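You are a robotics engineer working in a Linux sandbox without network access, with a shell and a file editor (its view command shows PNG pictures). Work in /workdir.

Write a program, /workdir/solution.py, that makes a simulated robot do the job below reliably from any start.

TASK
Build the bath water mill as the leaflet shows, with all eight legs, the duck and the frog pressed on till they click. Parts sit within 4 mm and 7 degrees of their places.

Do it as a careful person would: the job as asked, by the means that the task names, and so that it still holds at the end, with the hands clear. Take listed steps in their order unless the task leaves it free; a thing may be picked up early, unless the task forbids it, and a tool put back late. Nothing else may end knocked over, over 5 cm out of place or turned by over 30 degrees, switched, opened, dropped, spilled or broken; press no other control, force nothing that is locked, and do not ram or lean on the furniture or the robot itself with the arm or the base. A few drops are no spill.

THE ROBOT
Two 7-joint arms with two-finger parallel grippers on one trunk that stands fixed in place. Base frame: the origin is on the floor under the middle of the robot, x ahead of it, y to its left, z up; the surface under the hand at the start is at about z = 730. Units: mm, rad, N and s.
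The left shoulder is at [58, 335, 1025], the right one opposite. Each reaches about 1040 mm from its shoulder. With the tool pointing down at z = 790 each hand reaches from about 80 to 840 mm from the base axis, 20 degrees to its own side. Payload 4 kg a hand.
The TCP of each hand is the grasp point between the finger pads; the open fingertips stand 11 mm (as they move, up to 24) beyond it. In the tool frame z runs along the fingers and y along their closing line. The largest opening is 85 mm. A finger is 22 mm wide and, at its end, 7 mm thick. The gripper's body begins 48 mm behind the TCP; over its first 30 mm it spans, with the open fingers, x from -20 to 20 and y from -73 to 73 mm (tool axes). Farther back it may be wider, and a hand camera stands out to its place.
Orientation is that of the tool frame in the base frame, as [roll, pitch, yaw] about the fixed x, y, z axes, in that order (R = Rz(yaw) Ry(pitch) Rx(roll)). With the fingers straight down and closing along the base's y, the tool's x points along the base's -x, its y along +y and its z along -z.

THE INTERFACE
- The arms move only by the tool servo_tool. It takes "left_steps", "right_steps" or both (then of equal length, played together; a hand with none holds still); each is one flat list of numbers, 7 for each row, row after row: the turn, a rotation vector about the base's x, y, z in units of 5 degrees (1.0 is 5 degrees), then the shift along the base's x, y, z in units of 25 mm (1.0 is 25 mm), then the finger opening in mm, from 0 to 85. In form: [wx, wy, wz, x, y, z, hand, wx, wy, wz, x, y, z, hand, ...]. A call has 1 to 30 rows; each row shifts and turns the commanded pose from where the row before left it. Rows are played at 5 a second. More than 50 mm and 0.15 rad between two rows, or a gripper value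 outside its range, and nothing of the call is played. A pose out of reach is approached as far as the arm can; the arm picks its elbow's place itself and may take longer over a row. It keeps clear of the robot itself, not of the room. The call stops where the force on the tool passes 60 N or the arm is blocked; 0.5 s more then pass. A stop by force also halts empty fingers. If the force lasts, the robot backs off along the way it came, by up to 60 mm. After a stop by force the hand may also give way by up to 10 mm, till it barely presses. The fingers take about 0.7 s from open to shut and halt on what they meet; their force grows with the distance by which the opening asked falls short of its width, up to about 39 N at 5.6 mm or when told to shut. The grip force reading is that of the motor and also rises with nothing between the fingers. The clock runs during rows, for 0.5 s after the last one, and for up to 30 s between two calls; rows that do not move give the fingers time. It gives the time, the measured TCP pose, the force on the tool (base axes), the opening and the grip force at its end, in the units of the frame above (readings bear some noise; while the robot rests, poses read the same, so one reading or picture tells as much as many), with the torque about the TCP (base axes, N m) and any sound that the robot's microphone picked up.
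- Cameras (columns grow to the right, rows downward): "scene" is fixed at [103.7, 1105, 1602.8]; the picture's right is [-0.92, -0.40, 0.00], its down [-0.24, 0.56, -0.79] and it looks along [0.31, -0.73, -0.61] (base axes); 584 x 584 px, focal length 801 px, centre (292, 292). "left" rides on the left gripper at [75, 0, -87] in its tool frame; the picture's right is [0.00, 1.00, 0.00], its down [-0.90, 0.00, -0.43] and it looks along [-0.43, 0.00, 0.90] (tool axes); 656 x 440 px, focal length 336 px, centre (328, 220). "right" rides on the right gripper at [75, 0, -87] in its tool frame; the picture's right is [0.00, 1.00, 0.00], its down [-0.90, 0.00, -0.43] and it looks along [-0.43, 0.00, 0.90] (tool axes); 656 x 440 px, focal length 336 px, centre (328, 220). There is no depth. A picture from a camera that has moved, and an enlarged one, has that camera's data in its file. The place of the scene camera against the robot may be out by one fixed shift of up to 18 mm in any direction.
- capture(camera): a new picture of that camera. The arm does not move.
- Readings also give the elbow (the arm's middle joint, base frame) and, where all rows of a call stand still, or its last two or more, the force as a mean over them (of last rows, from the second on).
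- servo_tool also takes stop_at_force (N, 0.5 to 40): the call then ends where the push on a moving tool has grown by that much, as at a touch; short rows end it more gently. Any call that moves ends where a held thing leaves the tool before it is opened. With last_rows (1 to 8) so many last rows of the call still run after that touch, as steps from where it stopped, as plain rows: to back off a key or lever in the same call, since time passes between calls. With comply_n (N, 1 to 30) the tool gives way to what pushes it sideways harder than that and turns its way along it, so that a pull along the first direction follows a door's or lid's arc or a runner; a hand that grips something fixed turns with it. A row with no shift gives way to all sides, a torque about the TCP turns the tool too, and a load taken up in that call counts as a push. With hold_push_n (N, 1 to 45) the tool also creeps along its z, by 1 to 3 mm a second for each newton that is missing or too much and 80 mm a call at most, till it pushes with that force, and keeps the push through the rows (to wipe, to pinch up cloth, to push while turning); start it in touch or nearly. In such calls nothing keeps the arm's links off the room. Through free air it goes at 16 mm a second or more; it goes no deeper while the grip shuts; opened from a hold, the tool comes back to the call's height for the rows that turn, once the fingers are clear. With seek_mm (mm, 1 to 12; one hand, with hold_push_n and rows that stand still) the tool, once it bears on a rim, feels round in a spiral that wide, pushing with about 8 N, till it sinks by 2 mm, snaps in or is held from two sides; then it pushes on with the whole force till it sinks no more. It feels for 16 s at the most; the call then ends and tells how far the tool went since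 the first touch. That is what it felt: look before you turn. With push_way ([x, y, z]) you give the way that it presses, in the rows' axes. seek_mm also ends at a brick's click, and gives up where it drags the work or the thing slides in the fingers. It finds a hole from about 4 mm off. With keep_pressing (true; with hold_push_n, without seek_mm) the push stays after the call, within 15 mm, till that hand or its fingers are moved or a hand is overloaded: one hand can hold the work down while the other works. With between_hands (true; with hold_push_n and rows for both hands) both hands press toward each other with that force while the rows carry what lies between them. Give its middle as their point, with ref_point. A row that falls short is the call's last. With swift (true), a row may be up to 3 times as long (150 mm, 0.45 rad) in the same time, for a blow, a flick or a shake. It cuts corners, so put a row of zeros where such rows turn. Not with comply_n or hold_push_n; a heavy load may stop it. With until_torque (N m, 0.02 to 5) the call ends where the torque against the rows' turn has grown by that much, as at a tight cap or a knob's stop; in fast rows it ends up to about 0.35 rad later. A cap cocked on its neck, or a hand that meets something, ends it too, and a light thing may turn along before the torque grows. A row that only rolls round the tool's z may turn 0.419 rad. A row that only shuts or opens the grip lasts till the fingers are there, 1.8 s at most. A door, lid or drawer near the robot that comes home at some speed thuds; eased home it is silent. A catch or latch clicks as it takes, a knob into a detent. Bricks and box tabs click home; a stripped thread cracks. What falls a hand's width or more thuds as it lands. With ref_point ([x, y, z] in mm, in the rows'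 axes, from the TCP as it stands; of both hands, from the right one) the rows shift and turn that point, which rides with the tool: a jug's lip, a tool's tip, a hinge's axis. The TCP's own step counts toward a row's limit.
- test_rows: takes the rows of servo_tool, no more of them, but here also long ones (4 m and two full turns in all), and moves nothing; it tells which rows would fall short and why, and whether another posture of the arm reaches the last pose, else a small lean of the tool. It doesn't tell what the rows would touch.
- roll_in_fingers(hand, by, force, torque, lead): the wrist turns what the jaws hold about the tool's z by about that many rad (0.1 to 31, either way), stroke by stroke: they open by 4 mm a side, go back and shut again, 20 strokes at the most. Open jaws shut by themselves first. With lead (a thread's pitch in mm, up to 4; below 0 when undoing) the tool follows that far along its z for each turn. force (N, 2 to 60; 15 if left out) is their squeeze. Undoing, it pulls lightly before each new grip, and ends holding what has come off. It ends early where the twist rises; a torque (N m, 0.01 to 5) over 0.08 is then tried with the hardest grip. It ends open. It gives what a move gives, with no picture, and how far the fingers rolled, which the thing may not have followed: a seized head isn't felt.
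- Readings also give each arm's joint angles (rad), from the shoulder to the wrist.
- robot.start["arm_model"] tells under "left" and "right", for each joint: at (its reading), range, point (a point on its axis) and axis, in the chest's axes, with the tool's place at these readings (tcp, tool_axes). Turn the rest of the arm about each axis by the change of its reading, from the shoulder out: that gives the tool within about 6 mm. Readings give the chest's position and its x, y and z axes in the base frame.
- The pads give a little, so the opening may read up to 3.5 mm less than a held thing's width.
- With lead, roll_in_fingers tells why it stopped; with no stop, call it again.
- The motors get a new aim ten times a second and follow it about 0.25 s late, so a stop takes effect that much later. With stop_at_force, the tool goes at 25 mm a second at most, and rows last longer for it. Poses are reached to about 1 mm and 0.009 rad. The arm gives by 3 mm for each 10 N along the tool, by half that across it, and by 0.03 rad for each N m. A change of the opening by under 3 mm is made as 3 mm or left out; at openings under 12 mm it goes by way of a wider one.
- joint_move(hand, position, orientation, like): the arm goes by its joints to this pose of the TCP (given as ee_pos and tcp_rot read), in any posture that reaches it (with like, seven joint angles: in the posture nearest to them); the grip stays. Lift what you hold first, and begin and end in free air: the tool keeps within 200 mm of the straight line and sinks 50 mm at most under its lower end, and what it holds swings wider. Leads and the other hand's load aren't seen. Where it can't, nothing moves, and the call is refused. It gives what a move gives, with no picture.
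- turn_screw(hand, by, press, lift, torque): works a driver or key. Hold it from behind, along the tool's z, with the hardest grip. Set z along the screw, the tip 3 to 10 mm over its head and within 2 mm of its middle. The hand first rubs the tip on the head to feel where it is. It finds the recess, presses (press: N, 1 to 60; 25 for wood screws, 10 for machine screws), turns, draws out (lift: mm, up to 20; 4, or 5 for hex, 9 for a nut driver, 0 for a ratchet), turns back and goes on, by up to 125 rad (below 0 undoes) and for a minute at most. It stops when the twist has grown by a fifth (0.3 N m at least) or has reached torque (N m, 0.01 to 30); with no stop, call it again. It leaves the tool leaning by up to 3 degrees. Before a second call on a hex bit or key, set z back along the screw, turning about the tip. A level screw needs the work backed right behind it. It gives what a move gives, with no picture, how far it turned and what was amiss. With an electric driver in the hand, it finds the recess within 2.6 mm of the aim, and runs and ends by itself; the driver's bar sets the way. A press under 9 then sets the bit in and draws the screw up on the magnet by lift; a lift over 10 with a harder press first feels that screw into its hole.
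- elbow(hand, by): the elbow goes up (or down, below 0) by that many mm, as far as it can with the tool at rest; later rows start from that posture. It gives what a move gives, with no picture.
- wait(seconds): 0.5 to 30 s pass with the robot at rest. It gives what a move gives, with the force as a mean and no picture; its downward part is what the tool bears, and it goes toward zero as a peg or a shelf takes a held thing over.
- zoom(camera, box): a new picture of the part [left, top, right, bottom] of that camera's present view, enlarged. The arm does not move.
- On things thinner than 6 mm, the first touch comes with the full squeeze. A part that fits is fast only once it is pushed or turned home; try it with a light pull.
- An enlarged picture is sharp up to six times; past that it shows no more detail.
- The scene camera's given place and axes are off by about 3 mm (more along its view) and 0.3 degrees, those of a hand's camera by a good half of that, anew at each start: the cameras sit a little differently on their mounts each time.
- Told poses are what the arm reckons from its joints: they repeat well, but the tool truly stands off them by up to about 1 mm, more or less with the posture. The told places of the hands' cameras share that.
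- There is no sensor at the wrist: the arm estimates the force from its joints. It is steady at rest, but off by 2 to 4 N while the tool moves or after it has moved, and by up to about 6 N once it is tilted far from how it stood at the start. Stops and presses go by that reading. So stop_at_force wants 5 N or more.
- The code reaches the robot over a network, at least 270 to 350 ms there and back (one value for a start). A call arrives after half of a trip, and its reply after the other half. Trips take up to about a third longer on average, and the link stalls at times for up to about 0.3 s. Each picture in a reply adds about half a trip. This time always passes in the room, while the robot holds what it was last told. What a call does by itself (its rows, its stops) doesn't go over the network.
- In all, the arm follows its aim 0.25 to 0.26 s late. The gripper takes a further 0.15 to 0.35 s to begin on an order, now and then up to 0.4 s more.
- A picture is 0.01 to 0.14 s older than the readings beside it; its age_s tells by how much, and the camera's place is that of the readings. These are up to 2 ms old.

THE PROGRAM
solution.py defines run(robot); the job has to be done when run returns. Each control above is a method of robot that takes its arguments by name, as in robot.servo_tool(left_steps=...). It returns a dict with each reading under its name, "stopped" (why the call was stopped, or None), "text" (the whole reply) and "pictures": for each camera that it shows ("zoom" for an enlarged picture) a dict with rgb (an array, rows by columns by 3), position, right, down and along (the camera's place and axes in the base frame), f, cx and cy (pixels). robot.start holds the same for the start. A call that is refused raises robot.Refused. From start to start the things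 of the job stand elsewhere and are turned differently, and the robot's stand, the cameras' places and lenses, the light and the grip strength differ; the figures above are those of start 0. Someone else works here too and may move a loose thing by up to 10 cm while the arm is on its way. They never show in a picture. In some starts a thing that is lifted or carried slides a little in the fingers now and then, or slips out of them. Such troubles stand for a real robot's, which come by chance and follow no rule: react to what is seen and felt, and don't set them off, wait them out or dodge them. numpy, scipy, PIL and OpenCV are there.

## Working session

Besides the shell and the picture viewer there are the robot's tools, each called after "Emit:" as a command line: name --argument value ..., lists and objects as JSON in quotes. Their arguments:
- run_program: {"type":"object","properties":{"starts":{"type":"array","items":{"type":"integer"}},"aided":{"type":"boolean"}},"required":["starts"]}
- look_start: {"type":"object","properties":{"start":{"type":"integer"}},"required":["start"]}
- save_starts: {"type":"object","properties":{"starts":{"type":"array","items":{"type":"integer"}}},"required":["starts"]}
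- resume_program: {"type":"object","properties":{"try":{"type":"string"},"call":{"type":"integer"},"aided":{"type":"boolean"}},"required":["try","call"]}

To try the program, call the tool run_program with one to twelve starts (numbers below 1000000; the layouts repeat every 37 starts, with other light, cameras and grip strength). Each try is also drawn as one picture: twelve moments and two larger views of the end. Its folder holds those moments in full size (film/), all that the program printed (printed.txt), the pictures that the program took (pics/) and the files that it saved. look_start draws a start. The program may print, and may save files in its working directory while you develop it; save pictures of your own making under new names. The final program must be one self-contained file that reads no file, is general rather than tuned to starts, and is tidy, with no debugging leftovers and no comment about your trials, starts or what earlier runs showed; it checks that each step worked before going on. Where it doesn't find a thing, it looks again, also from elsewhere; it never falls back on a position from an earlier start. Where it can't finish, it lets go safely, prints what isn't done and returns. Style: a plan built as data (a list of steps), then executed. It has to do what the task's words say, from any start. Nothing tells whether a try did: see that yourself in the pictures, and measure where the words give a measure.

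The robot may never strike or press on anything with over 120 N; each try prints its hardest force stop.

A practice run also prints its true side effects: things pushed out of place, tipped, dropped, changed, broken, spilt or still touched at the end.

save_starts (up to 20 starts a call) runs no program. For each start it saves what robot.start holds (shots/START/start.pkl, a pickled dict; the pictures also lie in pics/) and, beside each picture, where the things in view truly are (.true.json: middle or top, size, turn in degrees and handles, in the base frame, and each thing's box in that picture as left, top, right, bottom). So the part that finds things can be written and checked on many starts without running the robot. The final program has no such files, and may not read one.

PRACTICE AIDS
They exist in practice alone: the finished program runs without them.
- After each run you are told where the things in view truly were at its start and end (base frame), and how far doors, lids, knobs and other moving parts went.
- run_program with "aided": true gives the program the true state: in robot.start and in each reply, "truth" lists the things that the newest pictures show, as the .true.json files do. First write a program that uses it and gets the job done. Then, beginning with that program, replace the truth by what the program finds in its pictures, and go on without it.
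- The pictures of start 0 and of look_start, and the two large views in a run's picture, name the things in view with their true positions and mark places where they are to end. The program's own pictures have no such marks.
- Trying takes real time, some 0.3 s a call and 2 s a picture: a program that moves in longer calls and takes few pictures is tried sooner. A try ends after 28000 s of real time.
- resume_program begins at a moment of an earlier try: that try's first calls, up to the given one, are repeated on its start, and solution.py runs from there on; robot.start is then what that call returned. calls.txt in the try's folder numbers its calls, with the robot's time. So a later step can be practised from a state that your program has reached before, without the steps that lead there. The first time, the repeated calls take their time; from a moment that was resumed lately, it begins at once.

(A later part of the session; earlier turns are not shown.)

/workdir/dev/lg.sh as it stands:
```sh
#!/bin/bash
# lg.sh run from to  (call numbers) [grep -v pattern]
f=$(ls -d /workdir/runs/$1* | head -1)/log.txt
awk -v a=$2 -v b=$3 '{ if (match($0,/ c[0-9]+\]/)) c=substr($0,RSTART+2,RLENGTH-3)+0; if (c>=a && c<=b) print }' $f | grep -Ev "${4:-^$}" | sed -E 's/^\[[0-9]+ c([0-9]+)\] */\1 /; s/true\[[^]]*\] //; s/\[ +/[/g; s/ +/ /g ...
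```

```bash
cd /workdir; W=190 dev/lg.sh 038_start55 314 1200 "STOCK|watch|via|thud" | head -120
```

```text
314 DROP beam 0.62 [595.5 133.4 883.3] local [-102.3 30 153.8]
Step 3: the beam was dropped.
366 inspect-refine beam 0.74/435 mv=[-2.2 1.2 1.3] turn=13 z=[-0.61, -0.79, -0.05] d=[-1.6 0.1 0.8] tilt=93 yaw=140.0
366 MOVE beam: left beam at [572.4 128.1 800.8] z-0.0 cost 12.3 w23 gap 10.0 tilt 14 lean 90 rest ([647.0, 320.0, 749.0], 0.0)
369 confirm 0.87/214 mv=[0.3 0.6 0.1] rot=[-0.3 -0.6 -0.1] d=[-1.3 0.6 0.9] tilt=93 yaw=140.0
369 confirm-refine beam 0.79/214 mv=[0.4 0.5 0.1] turn=1 z=[-0.61, -0.79, -0.05] d=[-1.3 0.6 0.9] tilt=93 yaw=140.0
375 shut 24.0 F [1.8 -2 2.7]
378 measure 0.80/204 mv=[0.4 0 -0.1] rot=[0.1 0.4 0.3] d=[-0.9 0.9 0 ] tilt=93 yaw=140.0
382 measure 0.80/230 mv=[-0.3 0.6 -0.6] rot=[0.6 -0.2 0.3] d=[-0.3 1.2 0.5] tilt=90 yaw=90.0
384 ! left servo_tool touch row 14 [636.1 293.6 767.5] [-0.7 -1.4 0.7]
384 let go at [636.1 293.6 767.5] F [-0.7 -1.4 0.7] part [-291.1 80.9 20.6]
401 inspect-refine green leg 0.95/214 mv=[-2.1 0.7 -0 ] turn=6 z=[-0.1, -0.99, -0.0] d=[-1.5 -0.3 -0.6] tilt=90 yaw=-6.0
401 inspect-refine beam 0.71/526 mv=[-0.9 -0.7 -0.4] turn=0 z=[-1.0, -0.01, -0.0] d=[-0.9 0.6 -0.2] tilt=90 yaw=90.0
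401 MOVE beam: left beam at [629.1 319.6 748.8] z-0.0 cost 6.2 w10 gap 10.0 tilt 45 lean 45 rest ([620.0, 350.0, 738.0], 1.0)
409 confirm 0.83/201 mv=[0.5 -0.3 0.1] rot=[-0.7 1.1 -0.2] d=[-0.4 0.3 -0.1] tilt=90 yaw=90.0
409 confirm-refine beam 0.83/201 mv=[0.5 -0.3 0.1] turn=1 z=[-1.0, -0.0, 0.02] d=[-0.4 0.3 -0.1] tilt=90 yaw=90.0
415 shut 9.6 F [-0.5 0 0.8]
416 ! left servo_tool stopped in row 4 (left hand): the held thing left the tool; the comman [595.6 414.4 775.3] [-0.1 1.4 -1.2]
Step 3: the beam slipped out.
466 inspect-refine green leg 0.92/210 mv=[-1.7 0.8 0.3] turn=3 z=[-0.1, -0.99, 0.0] d=[-1.6 -0.3 -0.5] tilt=90 yaw=-6.0
466 inspect-refine beam 0.68/537 mv=[-2.3 1 0.9] turn=1 z=[-1.0, 0.01, 0.07] d=[-1.1 0.5 0.5] tilt=87 yaw=89.0
466 MOVE beam: right beam at [633.9 318.5 749.5] z0.1 cost 6.3 w10 gap 10.0 tilt 41 lean 45 rest ([630.0, 240.0, 738.0], 1.0)
469 confirm 0.87/192 mv=[0.3 0 0.1] rot=[-0.1 -0.9 -0.2] d=[-0.7 0.6 0.6] tilt=87 yaw=89.0
475 shut 0.0 F [2.9 1.1 -0.1]
Step 3: the fingers missed the beam.
485 inspect-refine green leg 0.90/208 mv=[0.1 0 0.3] turn=2 z=[-0.11, -0.99, 0.0] d=[-1.5 -0.3 -0.2] tilt=90 yaw=-6.0
485 inspect-refine beam 0.87/420 mv=[1.6 0.5 -0.9] turn=6 z=[-1.0, -0.01, -0.04] d=[-1.1 1 -0.3] tilt=90 yaw=91.0
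485 MOVE beam: left beam at [635.9 319 748.7] z-0.0 cost 7.2 w10 gap 4.5 tilt 47 lean 45 rest ([620.0, 350.0, 738.0], 1.0)
496 confirm 0.83/199 mv=[0.3 -1.2 0.2] rot=[-0.6 2.5 0.1] d=[-0.8 -0.2 -0.1] tilt=90 yaw=91.0
496 confirm-refine beam 0.82/200 mv=[0.2 -1.6 0.2] turn=2 z=[-1.0, -0.01, -0.01] d=[-0.9 -0.6 -0.1] tilt=90 yaw=91.0
502 shut 9.3 F [0.1 1.6 0 ]
503 ! left servo_tool stopped in row 4 (left hand): the held thing left the tool; the comman [601.2 412.1 773.7] [-1.6 0.4 -0.1]
Step 3: the beam slipped out.
552 inspect-refine green leg 0.95/206 mv=[-2.1 0.9 0.6] turn=3 z=[-0.1, -0.99, -0.0] d=[-1.7 -0 -0.6] tilt=90 yaw=-6.0
552 inspect-refine beam 0.74/538 mv=[-2.2 1.5 0.6] turn=1 z=[-1.0, 0.01, 0.08] d=[-1.8 0.7 0.6] tilt=87 yaw=90.0
552 MOVE beam: left beam at [638.2 317.7 749.6] z0.1 cost 6.5 w10 gap 10.0 tilt 41 lean 45 rest ([620.0, 350.0, 738.0], 1.0)
560 confirm 0.84/190 mv=[0.9 0.3 0.1] rot=[-0.2 -1.4 -0.1] d=[-0.8 1 0.7] tilt=87 yaw=90.0
560 confirm-refine beam 0.85/190 mv=[1.5 0.2 -0.1] turn=2 z=[-1.0, 0.01, 0.05] d=[-0.2 0.9 0.6] tilt=87 yaw=90.0
566 shut 0.0 F [1.8 0.4 1.1]
Step 3: the fingers missed the beam.
583 inspect-refine green leg 0.88/147 mv=[0.6 0.1 0.1] turn=4 z=[-0.11, -0.99, -0.0] d=[-1.1 0.1 -0.5] tilt=90 yaw=-6.0
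583 inspect-refine beam 0.85/522 mv=[2.9 0.7 -0 ] turn=3 z=[-0.99, 0.04, 0.1] d=[-0.9 0.7 0.7] tilt=87 yaw=88.0
583 MOVE beam: right beam at [642.1 318.7 749.7] z0.1 cost 7.4 w10 gap 10.0 tilt 39 lean 45 rest ([630.0, 240.0, 738.0], 1.0)
586 confirm 0.87/206 mv=[-0.3 -0.8 -0.1] rot=[0.6 0.3 0.2] d=[-1.2 -0.1 0.6] tilt=87 yaw=88.0
586 confirm-refine beam 0.86/208 mv=[-0.3 -0.9 -0 ] turn=1 z=[-0.99, 0.04, 0.11] d=[-1.2 -0.2 0.7] tilt=87 yaw=88.0
592 shut 9.3 F [2.7 1.2 -0.1]
593 ! right servo_tool stopped in row 4 (right hand): the held thing left the tool; the comma [606.7 224.2 775.4] [2.3 1.7 -0.9]
Step 3: the beam slipped out.
642 inspect-refine green leg 0.89/113 mv=[-1.5 0.9 -0.6] turn=3 z=[-0.11, -0.99, -0.0] d=[-1 -0.1 -0.8] tilt=90 yaw=-6.0
642 inspect-refine beam 0.85/522 mv=[-1.2 1.6 0.1] turn=2 z=[-0.99, 0.02, 0.1] d=[-0.5 0.4 0.4] tilt=87 yaw=89.0
642 MOVE beam: right beam at [645.5 319.4 749.4] z0.1 cost 7.1 w10 gap 10.0 tilt 39 lean 45 rest ([630.0, 240.0, 738.0], 1.0)
645 confirm 0.85/205 mv=[-0.4 -0.8 -0 ] rot=[0.1 0.4 0.1] d=[-0.9 -0.4 0.4] tilt=87 yaw=89.0
645 confirm-refine beam 0.85/206 mv=[-0.4 -1 0 ] turn=1 z=[-0.99, 0.01, 0.11] d=[-0.9 -0.6 0.4] tilt=87 yaw=89.0
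651 shut 9.6 F [2.9 0.4 -0.7]
654 measure 0.81/160 mv=[1.2 -0.6 -3.6] rot=[0.1 -0.5 -0.1] d=[-2.3 -0 2.6] tilt=87 yaw=88.0
656 REFUSED right joint_move it found no way there; nothing moved [0.82, 1.13, -0.53, 0.86, 1.22, 1.12, -1.53] [0.73, 0.96, -0.93, 0.86, 1.38, 1.09, 2.12] [612.6 223.8 868.5] [567 311 1057]
657 ! right joint_move stopped (right hand): the held thing left the tool; the commanded pose [586.1 286.7 984.7] [1.5 0.3 -0.7]
Step 3: the beam slipped out.
706 inspect-refine green leg 0.88/242 mv=[-1.7 1.1 1.4] turn=3 z=[-0.13, -0.99, -0.01] d=[-1.1 -0.3 0.2] tilt=90 yaw=173.0
706 inspect-refine beam 0.73/530 mv=[-1.2 1.5 1.1] turn=1 z=[0.86, -0.52, -0.01] d=[-1 0.2 1.1] tilt=90 yaw=-121.0
706 MOVE beam: left beam at [558 259.2 749.1] z-0.0 cost 12.0 w23 gap 10.0 tilt 1 lean 90 rest ([625.0, 359.0, 749.0], 0.0)
709 confirm 0.84/196 mv=[-0.3 -0.8 0.3] rot=[0.8 0.4 -0.2] d=[-1.3 -0.6 1.4] tilt=90 yaw=-121.0
709 confirm-refine beam 0.90/186 mv=[-0.3 -1.3 0.4] turn=1 z=[0.85, -0.52, -0.0] d=[-1.4 -1.1 1.5] tilt=90 yaw=-121.0
715 shut 24.0 F [0.9 -1.9 0.7]
718 measure 0.70/127 mv=[0.2 1.1 0.2] rot=[-0.4 0.2 0 ] d=[0 0.3 1.8] tilt=91 yaw=-121.0
721 measure 0.75/126 mv=[0.3 -0.6 -0.3] rot=[0.4 0.3 0.1] d=[-0.2 -0.4 1.6] tilt=89 yaw=120.0
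723 ! left servo_tool touch row 15 [646.8 296.6 769.3] [0 -1.2 1.1]
723 let go at [646.8 296.6 769.3] F [0 -1.2 1.1] part [-329.2 57.6 21.1]
735 inspect-refine green leg 0.89/240 mv=[0.8 1.3 -1 ] turn=6 z=[-0.09, -0.99, 0.08] d=[-0.3 1 -0.7] tilt=90 yaw=173.0
735 inspect-refine beam 0.87/512 mv=[0.1 0.8 -0.6] turn=0 z=[-0.87, -0.5, 0.01] d=[-0.5 0.9 0.2] tilt=90 yaw=120.0
735 MOVE beam: left beam at [609.5 350.9 749.2] z0.0 cost 6.4 w10 gap 10.0 tilt 45 lean 45 rest ([390.0, 20.0, 730.0], 1.0)
739 confirm 0.76/185 mv=[0 -0.8 -0.3] rot=[-0.3 -0.2 -0.4] d=[-0.5 0.1 -0.1] tilt=90 yaw=120.0
739 confirm-refine beam 0.88/185 mv=[0.3 -0.7 -0.1] turn=0 z=[-0.87, -0.5, 0.0] d=[-0.2 0.2 0.1] tilt=90 yaw=120.0
745 shut 0.0 F [-0.9 -1.1 0 ]
Step 3: the fingers missed the beam.
762 inspect-refine green leg 0.90/169 mv=[-0.9 -1.2 -0.9] turn=5 z=[-0.12, -0.99, 0.01] d=[-1.2 -0.2 -1.6] tilt=90 yaw=173.0
762 inspect-refine beam 0.90/515 mv=[2.4 2.7 -0.4] turn=4 z=[-0.86, -0.51, 0.07] d=[-0.1 0.8 -0.5] tilt=87 yaw=121.0
762 MOVE beam: right beam at [611.9 352.8 748.5] z0.1 cost 7.5 w10 gap 10.0 tilt 41 lean 45 rest ([630.0, 240.0, 738.0], 1.0)
765 confirm 0.88/193 mv=[0.1 0.3 0.2] rot=[1 -1.5 0 ] d=[0 1.2 -0.4] tilt=87 yaw=121.0
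771 shut 9.6 F [2.3 -0.8 -0.6]
772 ! right servo_tool stopped in row 4 (right hand): the held thing left the tool; the comma [632.8 254.8 777.1] [2.4 -0.5 -1.5]
Step 3: the beam slipped out.
822 inspect-refine green leg 0.89/117 mv=[-1.8 1 0.9] turn=3 z=[-0.13, -0.99, -0.01] d=[-1.2 -0.1 -1 ] tilt=90 yaw=173.0
822 inspect-refine beam 0.91/512 mv=[-1.8 1.4 0.1] turn=1 z=[-0.85, -0.53, 0.07] d=[-1.1 0.7 -0.2] tilt=87 yaw=122.0
822 MOVE beam: right beam at [615.9 358.7 748.8] z0.1 cost 7.5 w10 gap 10.0 tilt 41 lean 45 rest ([630.0, 240.0, 738.0], 1.0)
825 confirm 0.88/195 mv=[0.2 0.3 0.2] rot=[0.6 -1.2 -0.4] d=[-0.9 1 -0 ] tilt=87 yaw=122.0
831 shut 0.0 F [2.4 1.1 -0.3]
Step 3: the fingers missed the beam.
842 inspect-refine green leg 0.93/187 mv=[-0.3 -0.2 0.3] turn=5 z=[-0.12, -0.99, 0.0] d=[-1.5 -0.3 -0.8] tilt=90 yaw=173.0
842 inspect-refine beam 0.86/503 mv=[1 2.4 0.1] turn=4 z=[-0.83, -0.54, 0.12] d=[-0.9 0.4 0.1] tilt=84 yaw=123.0
842 MOVE beam: left beam at [617.1 361.4 749.1] z0.1 cost 7.3 w10 gap 7.0 tilt 38 lean 45 rest ([390.0, 20.0, 730.0], 1.0)
851 confirm 0.84/191 mv=[0.3 -0.1 0 ] rot=[0.5 -0.8 0 ] d=[-0.5 0.2 0.1] tilt=84 yaw=123.0
851 confirm-refine beam 0.86/192 mv=[0.9 -0.3 -0.1] turn=1 z=[-0.84, -0.54, 0.1] d=[0 0.1 -0 ] tilt=84 yaw=123.0
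857 shut 0.0 F [-1.1 0.2 -1.7]
Step 3: the fingers missed the beam.
875 inspect-refine green leg 0.90/100 mv=[0.2 -0 0.2] turn=3 z=[-0.13, -0.99, -0.0] d=[-1.3 -0.3 -0.6] tilt=90 yaw=173.0
875 inspect-refine beam 0.89/516 mv=[1.7 3 -1.1] turn=5 z=[-0.82, -0.58, 0.04] d=[-0.9 0.3 -0.1] tilt=89 yaw=125.0
875 MOVE beam: left beam at [619.1 364.3 747.9] z0.0 cost 6.8 w10 gap 7.0 tilt 43 lean 45 rest ([610.0, 350.0, 738.0], 1.0)
883 confirm 0.79/185 mv=[0.7 0.2 0.1] rot=[0.7 -0.9 0.3] d=[-0.2 0.5 0 ] tilt=89 yaw=125.0
889 shut 9.9 F [0.2 0.9 -0.2]
892 measure 0.83/104 mv=[-0.2 -0 -0.8] rot=[0.2 0.1 -0.2] d=[0.3 1 0.4] tilt=89 yaw=125.0
893 REFUSED left joint_move it found no way there; nothing moved [-0.38, 0.83, -0.68, 2.31, 2.1, 1.07, 0.52] [-0.01, 0.92, -0.68, 1.89, 1.82, 1.09, -2.37] [538.4 422.6 816.6] [643 258 825]
896 measure 0.89/104 mv=[0.5 0.4 0.9] rot=[0.2 -0 -0.4] d=[-0.5 0.2 -0.2] tilt=0 yaw=-60.0
898 ! left servo_tool touch row 14 [645.7 261 788.4] [-1 0.6 1 ]
898 let go at [645.7 261 788.4] F [-1 0.6 1 ] part [-320.6 43.4 9.7]
911 inspect-refine green leg 0.90/209 mv=[0.3 0.1 0.8] turn=4 z=[-0.13, -0.99, -0.03] d=[-1 -0.2 0.3] tilt=90 yaw=173.0
911 inspect-refine beam 0.86/384 mv=[-1 0.3 0.2] turn=1 z=[-0.02, -0.0, 1.0] d=[-0.8 0.5 1.1] tilt=0 yaw=-60.0
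911 MOVE beam: left beam at [609.2 350.5 756.1] z1.0 cost 0.1 w18 gap 10.0 tilt 1 lean 0 rest None
918 confirm 0.80/248 mv=[0.8 0.1 0 ] rot=[-1.2 1.3 -0 ] d=[-0.1 0.6 1.1] tilt=0 yaw=-60.0
918 confirm-refine beam 0.80/248 mv=[0.8 0.1 0 ] turn=2 z=[0.01, 0.02, 1.0] d=[-0 0.6 1.1] tilt=0 yaw=-60.0
924 shut 17.9 F [-0.1 -0.5 0.2]
927 measure 0.76/107 mv=[0.2 0.2 -1.2] rot=[0.4 0 -0.1] d=[-0.1 1 -1.5] tilt=0 yaw=-60.0
929 DROP beam 0.56 [599.6 167.7 879.9] local [-136.4 35.1 150.7]
Step 3: the beam was dropped.
982 inspect-refine green leg 0.89/238 mv=[-1.4 0.9 0.9] turn=1 z=[-0.12, -0.99, 0.03] d=[-0.9 -0.3 -0.3] tilt=90 yaw=173.0
982 inspect-refine beam 0.77/548 mv=[-1.3 1.9 0.6] turn=1 z=[-1.0, -0.07, 0.03] d=[-1.1 0.7 0.6] tilt=90 yaw=-86.0
982 MOVE beam: right beam at [584.9 144.7 755.6] z0.0 cost 6.4 w10 gap 10.0 tilt 43 lean 45 rest ([630.0, 240.0, 738.0], 1.0)
991 confirm 0.84/155 mv=[-0.4 -0.5 -0.2] rot=[0.5 -1.1 -0.4] d=[-1.5 0.2 0.4] tilt=90 yaw=-86.0
991 confirm-refine beam 0.84/155 mv=[-0.6 -0.6 -0 ] turn=1 z=[-1.0, -0.06, 0.01] d=[-1.7 0 0.6] tilt=90 yaw=-86.0
997 shut 0.0 F [2.6 0.9 -0.1]
```

```bash
cd /workdir; W=200 dev/lg.sh 038_start58 440 1000 "via|confirm|shut|inspect-refine (green|red)" | grep -Ev "^[0-9]+ +(measure|watch) " | cut -c1-230 | head -90
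```

```text
442 inspect-refine beam 0.78/421 mv=[0.4 -0.4 0.2] turn=0 z=[0.01, -0.0, 1.0] d=[1.2 0.5 -0.4] tilt=0 yaw=-86.0
442 MOVE beam: left beam at [500.2 381.5 754.6] z1.0 cost 0.2 w18 gap 10.0 tilt 0 lean 0 rest None
457 DROP beam 2 [429.7 82.8 841.9] local [-0.7 -15.7 111.9]
Step 3: the beam was dropped.
499 STOCK lea:[915, -36, 861] bas:[432, 99, 746] leg:[475, 380, 737] whe:[493, -202, 744] dec:[602, -197, 767] ora:[493, -120, 776] pin:[499, -225, 772] bea:[437, 155, 814] bea:[429, 83, 816] hop:[374
505 inspect-refine beam 0.89/474 mv=[1.4 -0.5 -2.3] turn=0 z=[-0.0, 0.0, 1.0] d=[1.6 -0.6 -0.5] tilt=0 yaw=175.0
505 BOOKED beam
514 inspect-refine orange wheel 0.90/340 mv=[-1.8 0.4 -0.8] turn=7 z=[0.01, -0.28, 0.96] d=[-2 2.4 1.5] tilt=4 yaw=-88.0
514 MOVE orange wheel: right orange wheel at [491 -119.6 775.5] z1.0 cost 0.0 w36 gap 10.0 tilt 0 lean 16 rest None
533 DROP orange wheel 2 [389 121.7 843.9] local [-42 20.1 114 ]
Step 4: the orange wheel was dropped.
576 STOCK lea:[915, -36, 861] bas:[431, 99, 745] leg:[475, 380, 737] whe:[493, -202, 744] dec:[603, -197, 764] ora:[390, 121, 812] pin:[499, -225, 773] bea:[437, 155, 814] bea:[430, 83, 814] hop:[374,
582 inspect-refine orange wheel 0.65/250 mv=[0.6 -0.6 -1.2] turn=1 z=[0.07, -0.01, 1.0] d=[0.8 -0.4 -0.8] tilt=11 yaw=174.0
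582 BOOKED orange wheel
591 inspect-refine pink wheel 0.59/300 mv=[-3.5 -1.8 2.3] turn=5 z=[-0.0, 0.14, 0.99] d=[-1.5 1.1 1 ] tilt=4 yaw=-88.0
591 MOVE pink wheel: right pink wheel at [495.5 -226.9 775 ] z1.0 cost 0.0 w36 gap 10.0 tilt 0 lean 8 rest None
615 let go at [467.7 116.7 853.6] F [-0.2 -0.3 1.6] part [43 19.9 83.6]
623 check 0.46/225 mv=[0.9 0.8 -2.2] rot=[-0.2 -0.3 -0.2] d=[-2.3 0.5 -1.8] tilt=4 yaw=-6.0
623 check 0.71/224 mv=[-0.6 -1.5 -2.1] rot=[0.3 0.1 -0.5] d=[-2.3 1.3 -1.9] tilt=11 yaw=174.0
623 DONE pink wheel local [43.3 20.8 80.1] err [2.4 0.3] todo 9 cpu 151 real 908
632 MOVE green leg: left green leg at [432.4 347.9 767.7] z1.0 cost 0.1 w21 gap 10.0 tilt 0 lean 0 rest None
656 ! left servo_tool touch row 9 [531.5 144.3 879.8] [-0.5 -2.2 1 ]
657 press 10 {} clicked=False at [531.7 144.1 879.8] F [-2.2 -1.1 9.7]
658 ! left servo_tool stopped in row 9 (left hand): it sank and bears again, or is held from the left tool went since the first touch: [-0.9, 0.6, -6.7] [530.9 144.5 873 ] [0.4 -2 2.4]
658 press 10 {'seek_mm': 2.5} clicked=False at [530.9 144.5 873 ] F [0.4 -2 2.4]
659 ! left servo_tool None heard: snap [531.3 144 871.7] [-4.2 0.8 22 ]
659 press 22 {} clicked=True at [531.3 144 871.7] F [-4.2 0.8 22 ]
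661 let go at [531 144.3 871.7] F [0.5 -2.2 2.6] part [95.5 55.4 90.1]
669 check 0.91/206 mv=[-0.2 -0.1 -0.1] rot=[-0.9 0.2 -0.9] d=[0.8 -0.3 -0.5] tilt=0 yaw=139.0
669 check 0.53/172 mv=[-1.5 -1 -1.8] rot=[-0.5 0.8 -0.6] d=[1.3 0.4 -1.5] tilt=11 yaw=174.0
669 check 0.62/243 mv=[-0.9 1.3 -2.1] rot=[-0.1 0.7 -0.4] d=[0.6 -0.5 -1.6] tilt=11 yaw=-6.0
669 DONE green leg local [94.7 55.3 89.4] err [0.7 1 ] todo 8 cpu 159 real 975
680 MOVE green leg: right green leg at [431.6 256.3 748.5] z-0.0 cost 2.5 w21 gap 10.0 tilt 26 lean 65 rest None
698 measureSLID 0.81/144 mv=[-1.5 4.3 2.1] rot=[-1.2 -0.1 0 ] d=[-1.2 4.7 1.5] tilt=1 yaw=-105.0
703 press 10 {} clicked=False at [524.8 53.5 849.9] F [-0.2 -0.6 10.3]
704 ! right servo_tool None heard: snap [524.6 54.1 848.6] [-2.3 -3.6 22.8]
704 press 22 {} clicked=True at [524.6 54.1 848.6] F [-2.3 -3.6 22.8]
706 let go at [524.6 54.5 848.9] F [0.5 0.3 4.7] part [95.2 -14.7 90.9]
714 check 0.90/199 mv=[0.3 2.1 1.9] rot=[-0.5 0.1 0.5] d=[-1.1 1.7 1.1] tilt=0 yaw=-105.0
714 check 0.78/107 mv=[0 2.6 0.5] rot=[0.4 0.8 -0.2] d=[-0.8 4.4 1 ] tilt=11 yaw=175.0
714 check 0.47/119 mv=[0.9 1.5 0.3] rot=[0.5 -0.5 -1.2] d=[-0.3 1.2 0.8] tilt=11 yaw=-5.0
714 DONE green leg local [95.1 -14.2 91.4] err [2.6 0.6] todo 7 cpu 163 real 1031
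723 MOVE green leg: left green leg at [438.8 437.2 747.2] z0.0 cost 3.1 w21 gap 7.0 tilt 24 lean 65 rest None
750 ! left servo_tool None heard: snap [351.9 180.4 859.5] [1.1 1.1 21.8]
750 press 22 {} clicked=True at [351.9 180.4 859.5] F [1.1 1.1 21.8]
751 let go at [351.7 180.2 859.7] F [-0.2 -0.8 6.5] part [-94.9 55.4 90.1]
759 check 0.92/175 mv=[-0.4 1.8 -0.6] rot=[-0.5 0.2 -1.3] d=[0.3 0.5 -1.4] tilt=0 yaw=71.0
759 check 0.66/152 mv=[-0.9 -1.2 -2.1] rot=[0.6 -0.5 -0.8] d=[0.9 -0.2 -1.8] tilt=11 yaw=175.0
759 check 0.44/106 mv=[0.5 -0.5 -1.8] rot=[0.4 0.3 1.4] d=[1.9 -1.4 -1.4] tilt=11 yaw=-5.0
759 DONE green leg local [-95.7 57.5 88.9] err [1.7 0.5] todo 6 cpu 168 real 1078
765 MOVE green leg: left green leg at [410.9 521.6 739.5] z-0.0 cost 6.4 w61 gap 10.0 tilt 0 lean 90 rest ([640.0, 251.0, 740.0], 0.0)
783 let go at [640.1 219.2 751.7] F [-0.1 1.1 0.1] part [192.2 170 7.3]
800 MOVE green leg: right green leg at [640.2 219.5 739.8] z0.0 cost 2.0 w21 gap 10.0 tilt 35 lean 55 rest None
823 measureSLID 0.68/173 mv=[-2 4.2 4.8] rot=[-2 -2.5 -0 ] d=[0.7 1.5 0.5] tilt=1 yaw=46.0
828 ! right servo_tool None heard: snap [348 73.6 855.6] [0.8 -1.3 23 ]
828 press 22 {} clicked=True at [348 73.6 855.6] F [0.8 -1.3 23 ]
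830 let go at [348.1 73.5 856 ] F [2 2.2 2.7] part [-94.7 -14.8 90.6]
838 check 0.84/194 mv=[-0 -0.4 0.1] rot=[0.9 0.1 -1.1] d=[0.3 1.7 -0.7] tilt=0 yaw=46.0
838 check 0.70/124 mv=[-0.8 -1.3 -2 ] rot=[0.9 -0.6 -0 ] d=[0.3 2.7 -1.5] tilt=11 yaw=174.0
838 check 0.46/75 mv=[1.1 0.2 -0.9] rot=[1.6 -0.2 -2.2] d=[1.8 1.9 -0.4] tilt=11 yaw=-5.0
838 DONE green leg local [-95.1 -15.9 89.6] err [0.2 0.9] todo 5 cpu 181 real 1191
844 inspect-refine deck 0.99/559 mv=[-0.1 -2.1 -1.3] turn=1 z=[-0.0, 0.0, 1.0] d=[1.6 1.2 -1.1] tilt=0 yaw=-88.0
844 MOVE deck: right deck at [602.6 -198.8 762.9] z1.0 cost 0.0 w24 gap 10.0 tilt 0 lean 0 rest None
859 DROP deck 2 [433 119.6 915.8] local [-0.4 19.5 185.5]
Step 6: the deck was dropped.
902 STOCK lea:[915, -36, 861] bas:[432, 100, 745] leg:[475, 380, 737] whe:[493, -202, 744] dec:[435, 122, 900] ora:[391, 123, 813] pin:[476, 115, 813] bea:[437, 155, 814] bea:[430, 83, 814] hop:[374, 
909 inspect-refine deck 0.78/556 mv=[0.7 0.1 -1.2] turn=0 z=[-0.0, -0.0, 1.0] d=[1.3 0 -0.6] tilt=0 yaw=-6.0
909 MOVE deck: left deck at [435.3 122 898.4] z1.0 cost 0.0 w24 gap 10.0 tilt 0 lean 0 rest None
927 DROP deck 2 [433.2 117.2 916.2] local [-0.8 19.9 186 ]
Step 6: the deck was dropped.
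970 STOCK lea:[915, -36, 861] bas:[432, 99, 745] leg:[475, 380, 737] whe:[493, -202, 744] dec:[434, 118, 859] ora:[391, 123, 813] pin:[476, 115, 813] bea:[437, 155, 814] bea:[430, 83, 814] hop:[374, -
976 inspect-refine deck 0.77/431 mv=[0.3 0.4 -1.1] turn=1 z=[-0.0, -0.0, -1.0] 
982 inspect-refine deck 0.83/434 mv=[0 0.3 -0.4] turn=0 z=[-0.0, -0.0, -1.0] 
982 MOVE push deck
991 ! right servo_tool touch row 30 [438.7 108 873.2] [-1.1 -2.9 2.1]
995 pushed [422 191.7 857.9]
```

```bash
cd /workdir; ls runs/038_start58 | grep -E "^f09[0-9]{2}" | tail -12; python3 - <<'E'
import cv2,glob,numpy as np
fs=sorted(glob.glob('/workdir/runs/038_start58/f0976*')+glob.glob('/workdir/runs/038_start58/f0909*'))
ims=[cv2.imread(f) for f in fs]; print([i.shape for i in ims])
w=max(i.shape[1] for i in ims)
cv2.imwrite('/workdir/tmp/a.png',np.vstack([np.pad(i,((0,0),(0,w-i.shape[1]),(0,0))) for i in ims]))
E
```

```text
f0909_inspectdec2.jpg
f0913_watch3.jpg
f0916_confirm4.jpg
f0925_measure5.jpg
f0976_inspectdec6.jpg
f0982_inspectdec7.jpg
[(440, 1312, 3), (440, 1312, 3)]
```

View /workdir/tmp/a.png

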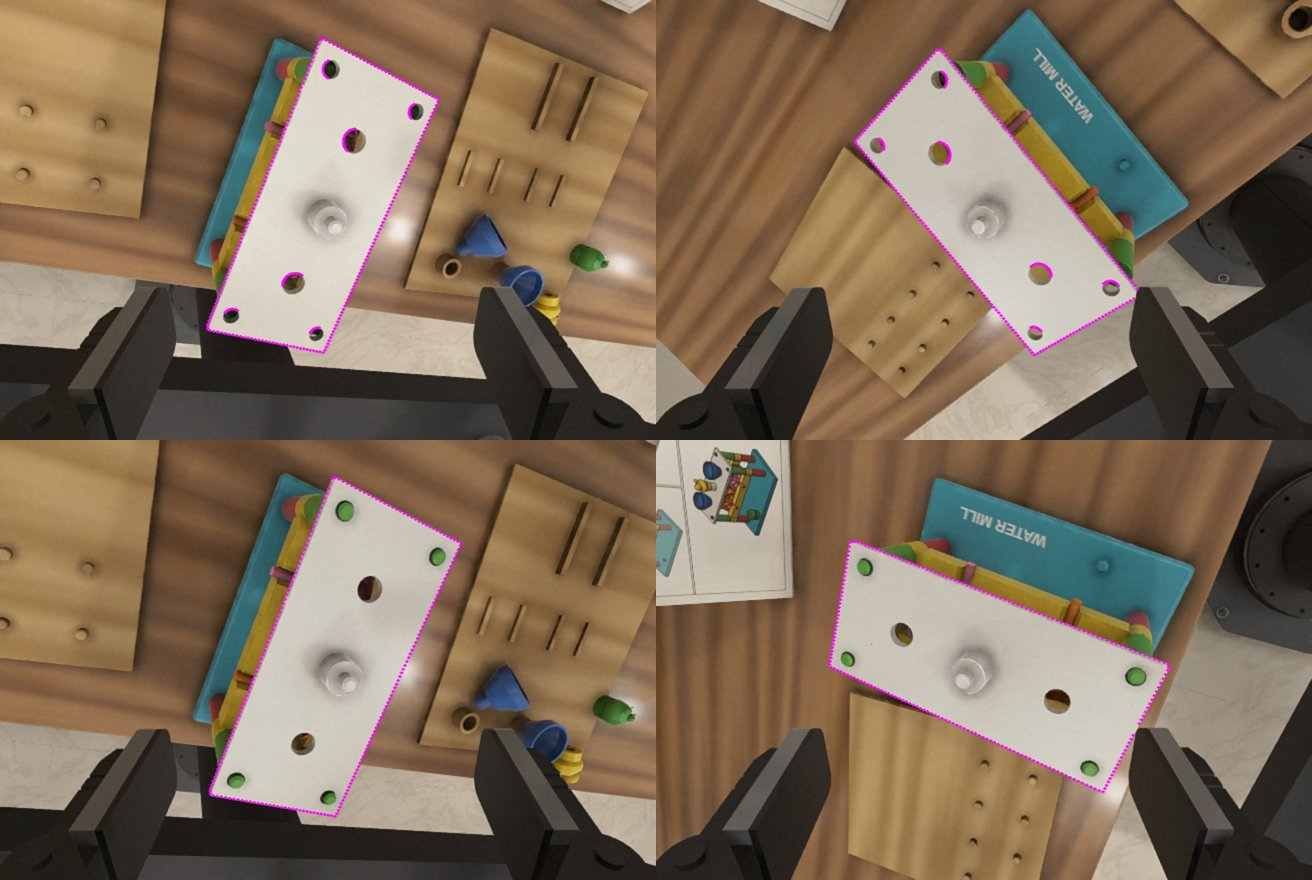

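```bash
cd /workdir; cat src/33_kinds.py src/35_search.py
```

```text
# ---------------------------------------------------------------- kinds of things

ONCE, HALF_TURNS, ROUND = pose()[None], spins(EZ, 180), spins(EZ, 15)


class Kind:
    """What is known about a kind of thing."""

    def __init__(self, name, shape, twins=ONCE, lookalikes=(), tumbled=0.0, boxy=False, headings=(0, 360), sure=0.8):
        self.name, self.shape = name, shape
        self.twins = twins  # turns that leave it the same
        self.lookalikes = lookalikes  # turns and slides that leave its outline much the same
        self.tumbled = tumbled  # how likely it is not to stand upright; 0: it lies flat on the table
        self.boxy = boxy  # it comes to rest on a flat side
        self.headings = headings  # between which it is turned on the table
        self.sure = sure  # the share of its outline that leaves no doubt

    def alike(self, a, b, mm, degrees):
        far = np.linalg.norm(point(a, self.shape.middle) - point(b, self.shape.middle))
        return far < mm and apart(a @ self.twins, b)[1].min() < degrees


class Thing:
    def __init__(self, kind, where=None):
        self.kind, self.shape, self.pose = kind, kind.shape, where
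        self.step = None  # the step of the plan that has put it on the mill
        self.clicked = False

    @property
    def middle(self):
        return point(self.pose, self.shape.middle)


def slides(axis, *distances):
    return [pose(side * mm * axis) for mm in distances for side in (-1, 1)]


def rolls(middle, *degrees):
    return [turned(pose(), turn(EX, each), middle * EZ) for each in degrees]


def leg_kind(name, colour):
    return Kind(name, leg_shape(colour), ROUND, rolls(LEG_LENGTH / 2, 180) + slides(EZ, 15), 0.9)


def wheel_kind(name, colour):
    return Kind(name, wheel_shape(colour), product(HALF_TURNS, spins(EY, 15)), tumbled=0.3)


LEAFLET = Kind('leaflet', leaflet_shape(), headings=(-30, 30), sure=0.6)
LEG_BOARD = Kind('leg board', leg_board_shape(), headings=(-125, -55), sure=0.5)
WHEEL_BOARD = Kind('wheel board', wheel_board_shape(), headings=(-125, -55), sure=0.5)
BASE = Kind('base', base_shape(), HALF_TURNS)
RED_LEG, GREEN_LEG = leg_kind('red leg', RED), leg_kind('green leg', GREEN)
BEAM = Kind('beam', beam_shape(), HALF_TURNS, slides(EX, 20, 40, 60, 80) + rolls(12, 0, 90, -90), 0.3, boxy=True)
ORANGE_WHEEL, PINK_WHEEL = wheel_kind('orange wheel', ORANGE), wheel_kind('pink wheel', PINK)
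DECK = Kind('deck', deck_shape(), HALF_TURNS, [pose()] + slides(EX, 20, 40, 60) + slides(EY, 20), 0.1, True, sure=0.7)
HOPPER = Kind('hopper', hopper_shape(), ROUND, rolls(46, 180), 0.7)
FROG = Kind('frog', frog_shape(), lookalikes=spins(EZ, 40)[1:], tumbled=0.7, sure=0.75)
DUCK = Kind('duck', duck_shape(), tumbled=0.8)


# ---------------------------------------------------------------- finding things

RANDOM = np.random.default_rng(0)


def spread_out(points, count):
    """An evenly spread choice of points."""
    chosen, gap = [], np.full(len(points), np.inf)
    for _ in range(count):
        chosen.append(points[gap.argmax()])
        gap = np.minimum(gap, np.linalg.norm(points - chosen[-1], axis=1))
    return np.array(chosen)


@functools.lru_cache(None)
def probes(kind):
    """Points inside a thing and points round it; for what lies flat, just above the table."""
    low, high = kind.shape.corners.min(0) - 12, kind.shape.corners.max(0) + 12
    if not kind.tumbled:
        low[2], high[2], high[0] = 6, 6, min(high[0], 150)
    points = RANDOM.uniform(low, high, (12000, 3))
    gap = kind.shape.beyond(points)
    return spread_out(points[gap < np.median(gap[gap < 0]) / 2], 50), spread_out(points[(gap > 5) & (gap < 10)], 50)


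class Votes:
    """What colours a set of views sees at each point of a lattice over the table."""
    STEP, LOW, SPREAD = 4.0, np.array([170.0, -620.0, TABLE - 2]), (860, 1360)

    def __init__(self, views, height):
        self.size = (np.array([*self.SPREAD, height]) / self.STEP).astype(int)
        self.points = (grid(*map(np.arange, self.size)) * self.STEP + self.LOW).astype('f4')
        self.views = [copy.copy(v) for v in views]
        self.labels = np.stack([v.at(self.points) for v in views])
        self.open = np.ones(self.size, bool)
        self.open[[0, -1]] = self.open[:, [0, -1]] = self.open[:, :, [0, -1]] = False

    def share(self, *colours):
        """The share of the views that see one of these colours, among those that see the point at all."""
        some = np.flatnonzero(np.any([(self.labels == c).any(0) for c in colours], 0) & self.open.ravel())
        labels = np.stack([v.at(self.points[some]) for v in self.views])
        share = np.zeros(self.size, 'f4')
        share.flat[some] = np.isin(labels, colours).sum(0) / np.maximum(np.sum(labels != DARK, 0), 2)
        return share

    def table(self):
        """The part of the table top that is in view, as a prism."""
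        labels = self.labels[:, 1::self.size[2]]
        wood = np.isin(labels, (WOOD, TAN, *PAINTS)).sum(0) > 0.7 * np.sum(labels != DARK, 0)
        wood = ndimage.binary_opening(wood.reshape(self.size[:2]), iterations=3)
        patches = ndimage.label(wood)[0]
        cells = np.argwhere(patches == np.bincount(patches[wood], minlength=1).argmax())
        corners = cells[ConvexHull(cells).vertices] * self.STEP + self.LOW[:2]
        return solid(WOOD, np.array([(*c, z) for c in corners for z in (0, 3000)]))

    def keep_over(self, table):
        self.open &= (beyond(table.planes, self.points[::self.size[2]]) < 15).reshape(*self.size[:2], 1)

    def strike_out(self, thing):
        """Takes a known thing's room and pixels out of the vote."""
        corners = apply(thing.pose, thing.shape.corners)
        low, high = (np.clip((c - self.LOW) / self.STEP, 0, self.size).astype(int)
                     for c in (corners.min(0), corners.max(0) + 2 * self.STEP))
        box = tuple(map(slice, low, high))
        self.open[box] &= thing.shape.beyond(self.points.reshape(*self.size, 3)[box], thing.pose) > 1
        for view in self.views if thing.shape.colour != TAN else ():
            mask = np.zeros(view.label.shape, 'u1')
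            for s in silhouettes(thing.shape.solids, thing.pose, view):
                cv2.fillConvexPoly(mask, np.clip(view.pixels(s.corners) + 1.5, -2e4, 2e4).astype('i4'), 1)
            mask = (cv2.dilate(mask, np.ones((7, 7), 'u1')) > 0) & (view.label == thing.shape.colour)
            view.label = np.where(mask, np.uint8(DARK), view.label)

    def guesses(self, kind, count):
        """Poses at which a kind's shape is filled with its colour and not surrounded by it, best first."""
        inner, outer = probes(kind)
        support = self.share(kind.shape.colour) ** 2
        if not kind.tumbled:
            support = ndimage.uniform_filter(self.share(kind.shape.colour) - self.share(WOOD), (3, 3, 1))
        support = support.ravel()
        strong = np.flatnonzero(support > 0.3)
        if len(strong) < 10:
            return []
        spots, weights = np.r_[inner, outer].astype('f4'), np.repeat([1 / len(inner), -0.5 / len(outer)], 50)
        strides = np.array([self.size[1] * self.size[2], self.size[2], 1])

        def score(poses):
            cells = apply((pose(0.5 - self.LOW / self.STEP, np.eye(3) / self.STEP) @ poses).astype('f4'), spots)
            return support[np.clip(cells.astype('i4'), 0, self.size - 1) @ strides] @ weights

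        n = 12000
        rot = turn(EZ, RANDOM.uniform(*kind.headings, n))
        tumbled = RANDOM.random(n) < kind.tumbled
        rot[tumbled] = Rotation.random(n, RANDOM).as_matrix()[tumbled]
        at = self.points[RANDOM.choice(strong, n)] - (rot @ inner[RANDOM.integers(50, size=n), :, None])[..., 0]
        loose = np.array([1, 1, 1, 1, 1, 1] if kind.tumbled else [0, 0, 1, 1, 1, 0])
        at[:, 2] = at[:, 2] if kind.tumbled else TABLE
        poses = pose(at, rot)
        poses = poses[np.argsort(-score(poses))[:50]]
        for size in np.geomspace(np.clip(kind.shape.reach / 8, 5, 16), 1.2, 12):
            steps = RANDOM.normal(size=(len(poses), 24, 6)) * loose * size * np.repeat([1.2 / kind.shape.reach, 1], 3)
            steps[:, 0] = 0
            rot = exp_rot(steps[..., :3].reshape(-1, 3)).reshape(-1, 24, 3, 3) @ poses[:, None, :3, :3]
            tries = pose(point(poses, kind.shape.middle)[:, None] + steps[..., 3:] - rot @ kind.shape.middle, rot)
            scores = score(tries)
            poses = tries[np.arange(len(tries)), scores.argmax(1)]
        chosen = []
        for where in poses[np.argsort(-scores.max(1))]:
            if len(chosen) < count and not any(kind.alike(where, other, 8, 30) for other in chosen):
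                chosen.append(where)
        return chosen


def seeing(views, kind, where):
    """The views that show some of a thing."""
    spots = apply(where, probes(kind)[0])
    return [v for v in views if np.mean(v.at(spots) != DARK) > 0.15]


def filled(kind, where, views):
    """At how many of its inner points the views see a thing's colour."""
    spots = apply(where, probes(kind)[0])
    return sum(np.sum(PASSES_FOR[v.at(spots), kind.shape.colour]) for v in views)


def settled(kind, where):
    """The nearest pose in which a kind with flat sides would rest on one."""
    if not kind.boxy:
        return where
    up = max(np.r_[where[:3, :3].T, -where[:3, :3].T], key=lambda way: way[2])
    return turned(where, align(up, EZ), point(where, kind.shape.middle))


def oddness(kind, where, others):
    """A penalty for poses that are sunk into the table or into other things, upside down or on an edge."""
    shape, middle = kind.shape, point(where, kind.shape.middle)
    corners, core = apply(where, shape.corners), apply(where, probes(kind)[0])
    near = [t for t in others if kind.tumbled and t.shape.colour != TAN
            and np.linalg.norm(t.middle - middle) < shape.reach + t.shape.reach]
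    depths = [-t.shape.beyond(corners, t.pose).min() for t in near if shape.reach < 40]
    sunk = max([TABLE - corners[:, 2].min()] + depths)
    shared = max((np.mean(t.shape.beyond(core, t.pose) < 0) for t in near), default=0)
    upside_down = (where[2, 2] < -0.8) * (0.2 if kind is HOPPER and corners[:, 2].min() > TABLE + 25 else 0.06)
    askew = apart(where, settled(kind, where))[1]
    return 0.04 * max(sunk - 2.5, 0) + max(shared - 0.2, 0) + upside_down + 0.004 * np.clip(askew - 4, 0, 20)


def refine(kind, where, views, others, reaches=COARSE, spread=FREE):
    """The best outline fit near a pose, also trying the poses that look much the same."""
    views = seeing(views, kind, where)

    def tried(start, level=False):
        limits = np.minimum(spread, LEVEL if level else FREE) if kind.tumbled else FLAT
        found = fit(kind.shape, start, views, others, limits, reaches)
        return found._replace(share=found.share - oddness(kind, found.pose, others))

    def worth(found):
        return found.share * (found.count + 1) ** 0.3

    best = tried(where)
    for _ in range(3 if len(kind.lookalikes) else 0):
        if best.share < 0.25 or (best.share > 0.88 and len(kind.twins) > 1):
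            break
        rival = max((tried(settled(kind, best.pose) @ t, kind.boxy) for t in kind.lookalikes), key=worth)
        if worth(rival) < 1.02 * worth(best):
            break
        best = rival
    return best


def search(kind, votes, views, others):
    """The best fit of a kind of thing anywhere in the views, or None."""
    best = Fit(None, kind.sure / 2, 0)
    for _ in range(3):
        for where in votes.guesses(kind, 6):
            found = refine(kind, where, views, others)
            if found.count > 30 and found.share > best.share:
                best = found
            if best.share > kind.sure:
                return best
        if best.share > 0.75 * kind.sure:
            break
    return best if best.count else None


def front_forward(where, views):
    """Turns the base's pose round if its lettering is on the other side."""
    ways = [where, where @ pose(rot=turn(EZ, 180))]
    return max(ways, key=lambda t: sum(np.sum(v.at(apply(t, LETTERING)) == WHITE) for v in views))
```

```bash
cd /workdir; cp -r src old/src_ctx11a; grep -n -A3 "^def stud" src/20_shapes.py; cat src/42_relief.py | sed -n 1,71p; cd dev; cat ed.py
```

```text
23:def stud(z, x=0, y=0):
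24-    return lathe([(5, -1), (5, 9.4), (3.2, 11.5)], (x, y, z), sides=16)
25-
26-
# ---------------------------------------------------------------- keeping clear

ROOMY = 4.5
Skin = namedtuple('Skin', 'points coarseness')


@functools.lru_cache(None)
def hand_skin(width, gap=0):
    pieces = [(skin(part, 4 * k), k) for part, k in gripper(width, gap)]
    return Skin(np.concatenate([p for p, _ in pieces]), np.concatenate([np.full(len(p), k) for p, k in pieces]))


@functools.lru_cache(None)
def jaws_skin(width, gap):
    """The room that the pads sweep as they shut."""
    points = skin(solid(DARK, pad_corners((-width / 2 - gap, width / 2 + gap), tip(width))), 4)
    return Skin(points, np.ones(len(points)))


class Relief:
    """The height of all that stands on the table, a cell to the mm, grown sideways by each of some margins."""
    LOW, SIZE = np.array([0, -850]), np.array([1300, 1700])
    MARGINS = np.array([0, 1, 2, 3, 4, 6, 9, 13, 19, 27], 'f4')

    def __init__(self, things):
        top = np.full(self.SIZE, TABLE, 'f4')
        for thing in things:
            for box, heights in self.patches(thing.shape, thing.pose.tobytes()):
                np.maximum(top[box], heights, out=top[box])
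        self.layers = np.empty((len(self.MARGINS), top.size), 'f4')
        for margin in range(int(self.MARGINS[-1]) + 1):
            self.layers[self.MARGINS == margin] = top.ravel()
            top = cv2.dilate(top, cv2.getStructuringElement((cv2.MORPH_RECT, cv2.MORPH_CROSS)[margin % 2], (3, 3)))

    @classmethod
    @functools.lru_cache(60)
    def patches(cls, shape, where):
        found = []
        for part in shape.solids:
            part = moved(part, np.frombuffer(where).reshape(4, 4))
            cells = part.corners[:, :2] - cls.LOW
            low, high = np.clip([cells.min(0), cells.max(0) + 2], 0, cls.SIZE).astype(int)
            x, y = np.ogrid[low[0]:high[0], low[1]:high[1]]
            footprint, heights = np.zeros(high - low, 'u1'), np.full(high - low, part.corners[:, 2].max(), 'f4')
            if footprint.size:
                cv2.fillConvexPoly(footprint, cv2.convexHull((16 * (cells - low)[:, ::-1]).astype('i4')), 1, shift=4)
                for a, b, c, d in part.planes[part.planes[:, 2] > 0.15]:
                    np.minimum(heights, -(a * (x + cls.LOW[0]) + d) / c - b * (y + cls.LOW[1]) / c, out=heights)
                found.append((tuple(map(slice, low, high)), heights * footprint))
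        return found

    def cells(self, points):
        x, y = (np.clip(points[..., i] + (0.5 - self.LOW[i]), 0, self.SIZE[i] - 1).astype('i4') for i in (0, 1))
        return x * int(self.SIZE[1]) + y

    def height(self, points):
        return self.layers[0][self.cells(points)]

    def clearance(self, poses, body):
        """How far a body keeps off everything at each pose, in mm for each unit of its coarseness, up to ROOMY."""
        out = np.full(len(poses), ROOMY)
        points, wanted = body.points.astype('f4'), (ROOMY * body.coarseness).astype('f4')
        for first in range(0, len(poses), 200):
            at = apply(poses[first:first + 200].astype('f4'), points)
            cells = self.cells(at)
            i, k = np.nonzero(2 * (at[..., 2] - self.layers[-1][cells]) < wanted)
            room = np.minimum(self.MARGINS[:, None], 2 * (at[i, k, 2] - self.layers[:, cells[i, k]])).max(0)
            np.minimum.at(out, first + i, room / body.coarseness[k])
        return out


def sub(f,a,b,n=None):
    f='/workdir/'+f; s=open(f).read(); assert a in s,(f,a); open(f,'w').write(s.replace(a,b) if n is None else s.replace(a,b,n))
def cut(f,a,b,new=''):
    f='/workdir/'+f; s=open(f).read(); i=s.index(a); j=s.index(b,i+1); open(f,'w').write(s[:i]+new+s[j:])
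```

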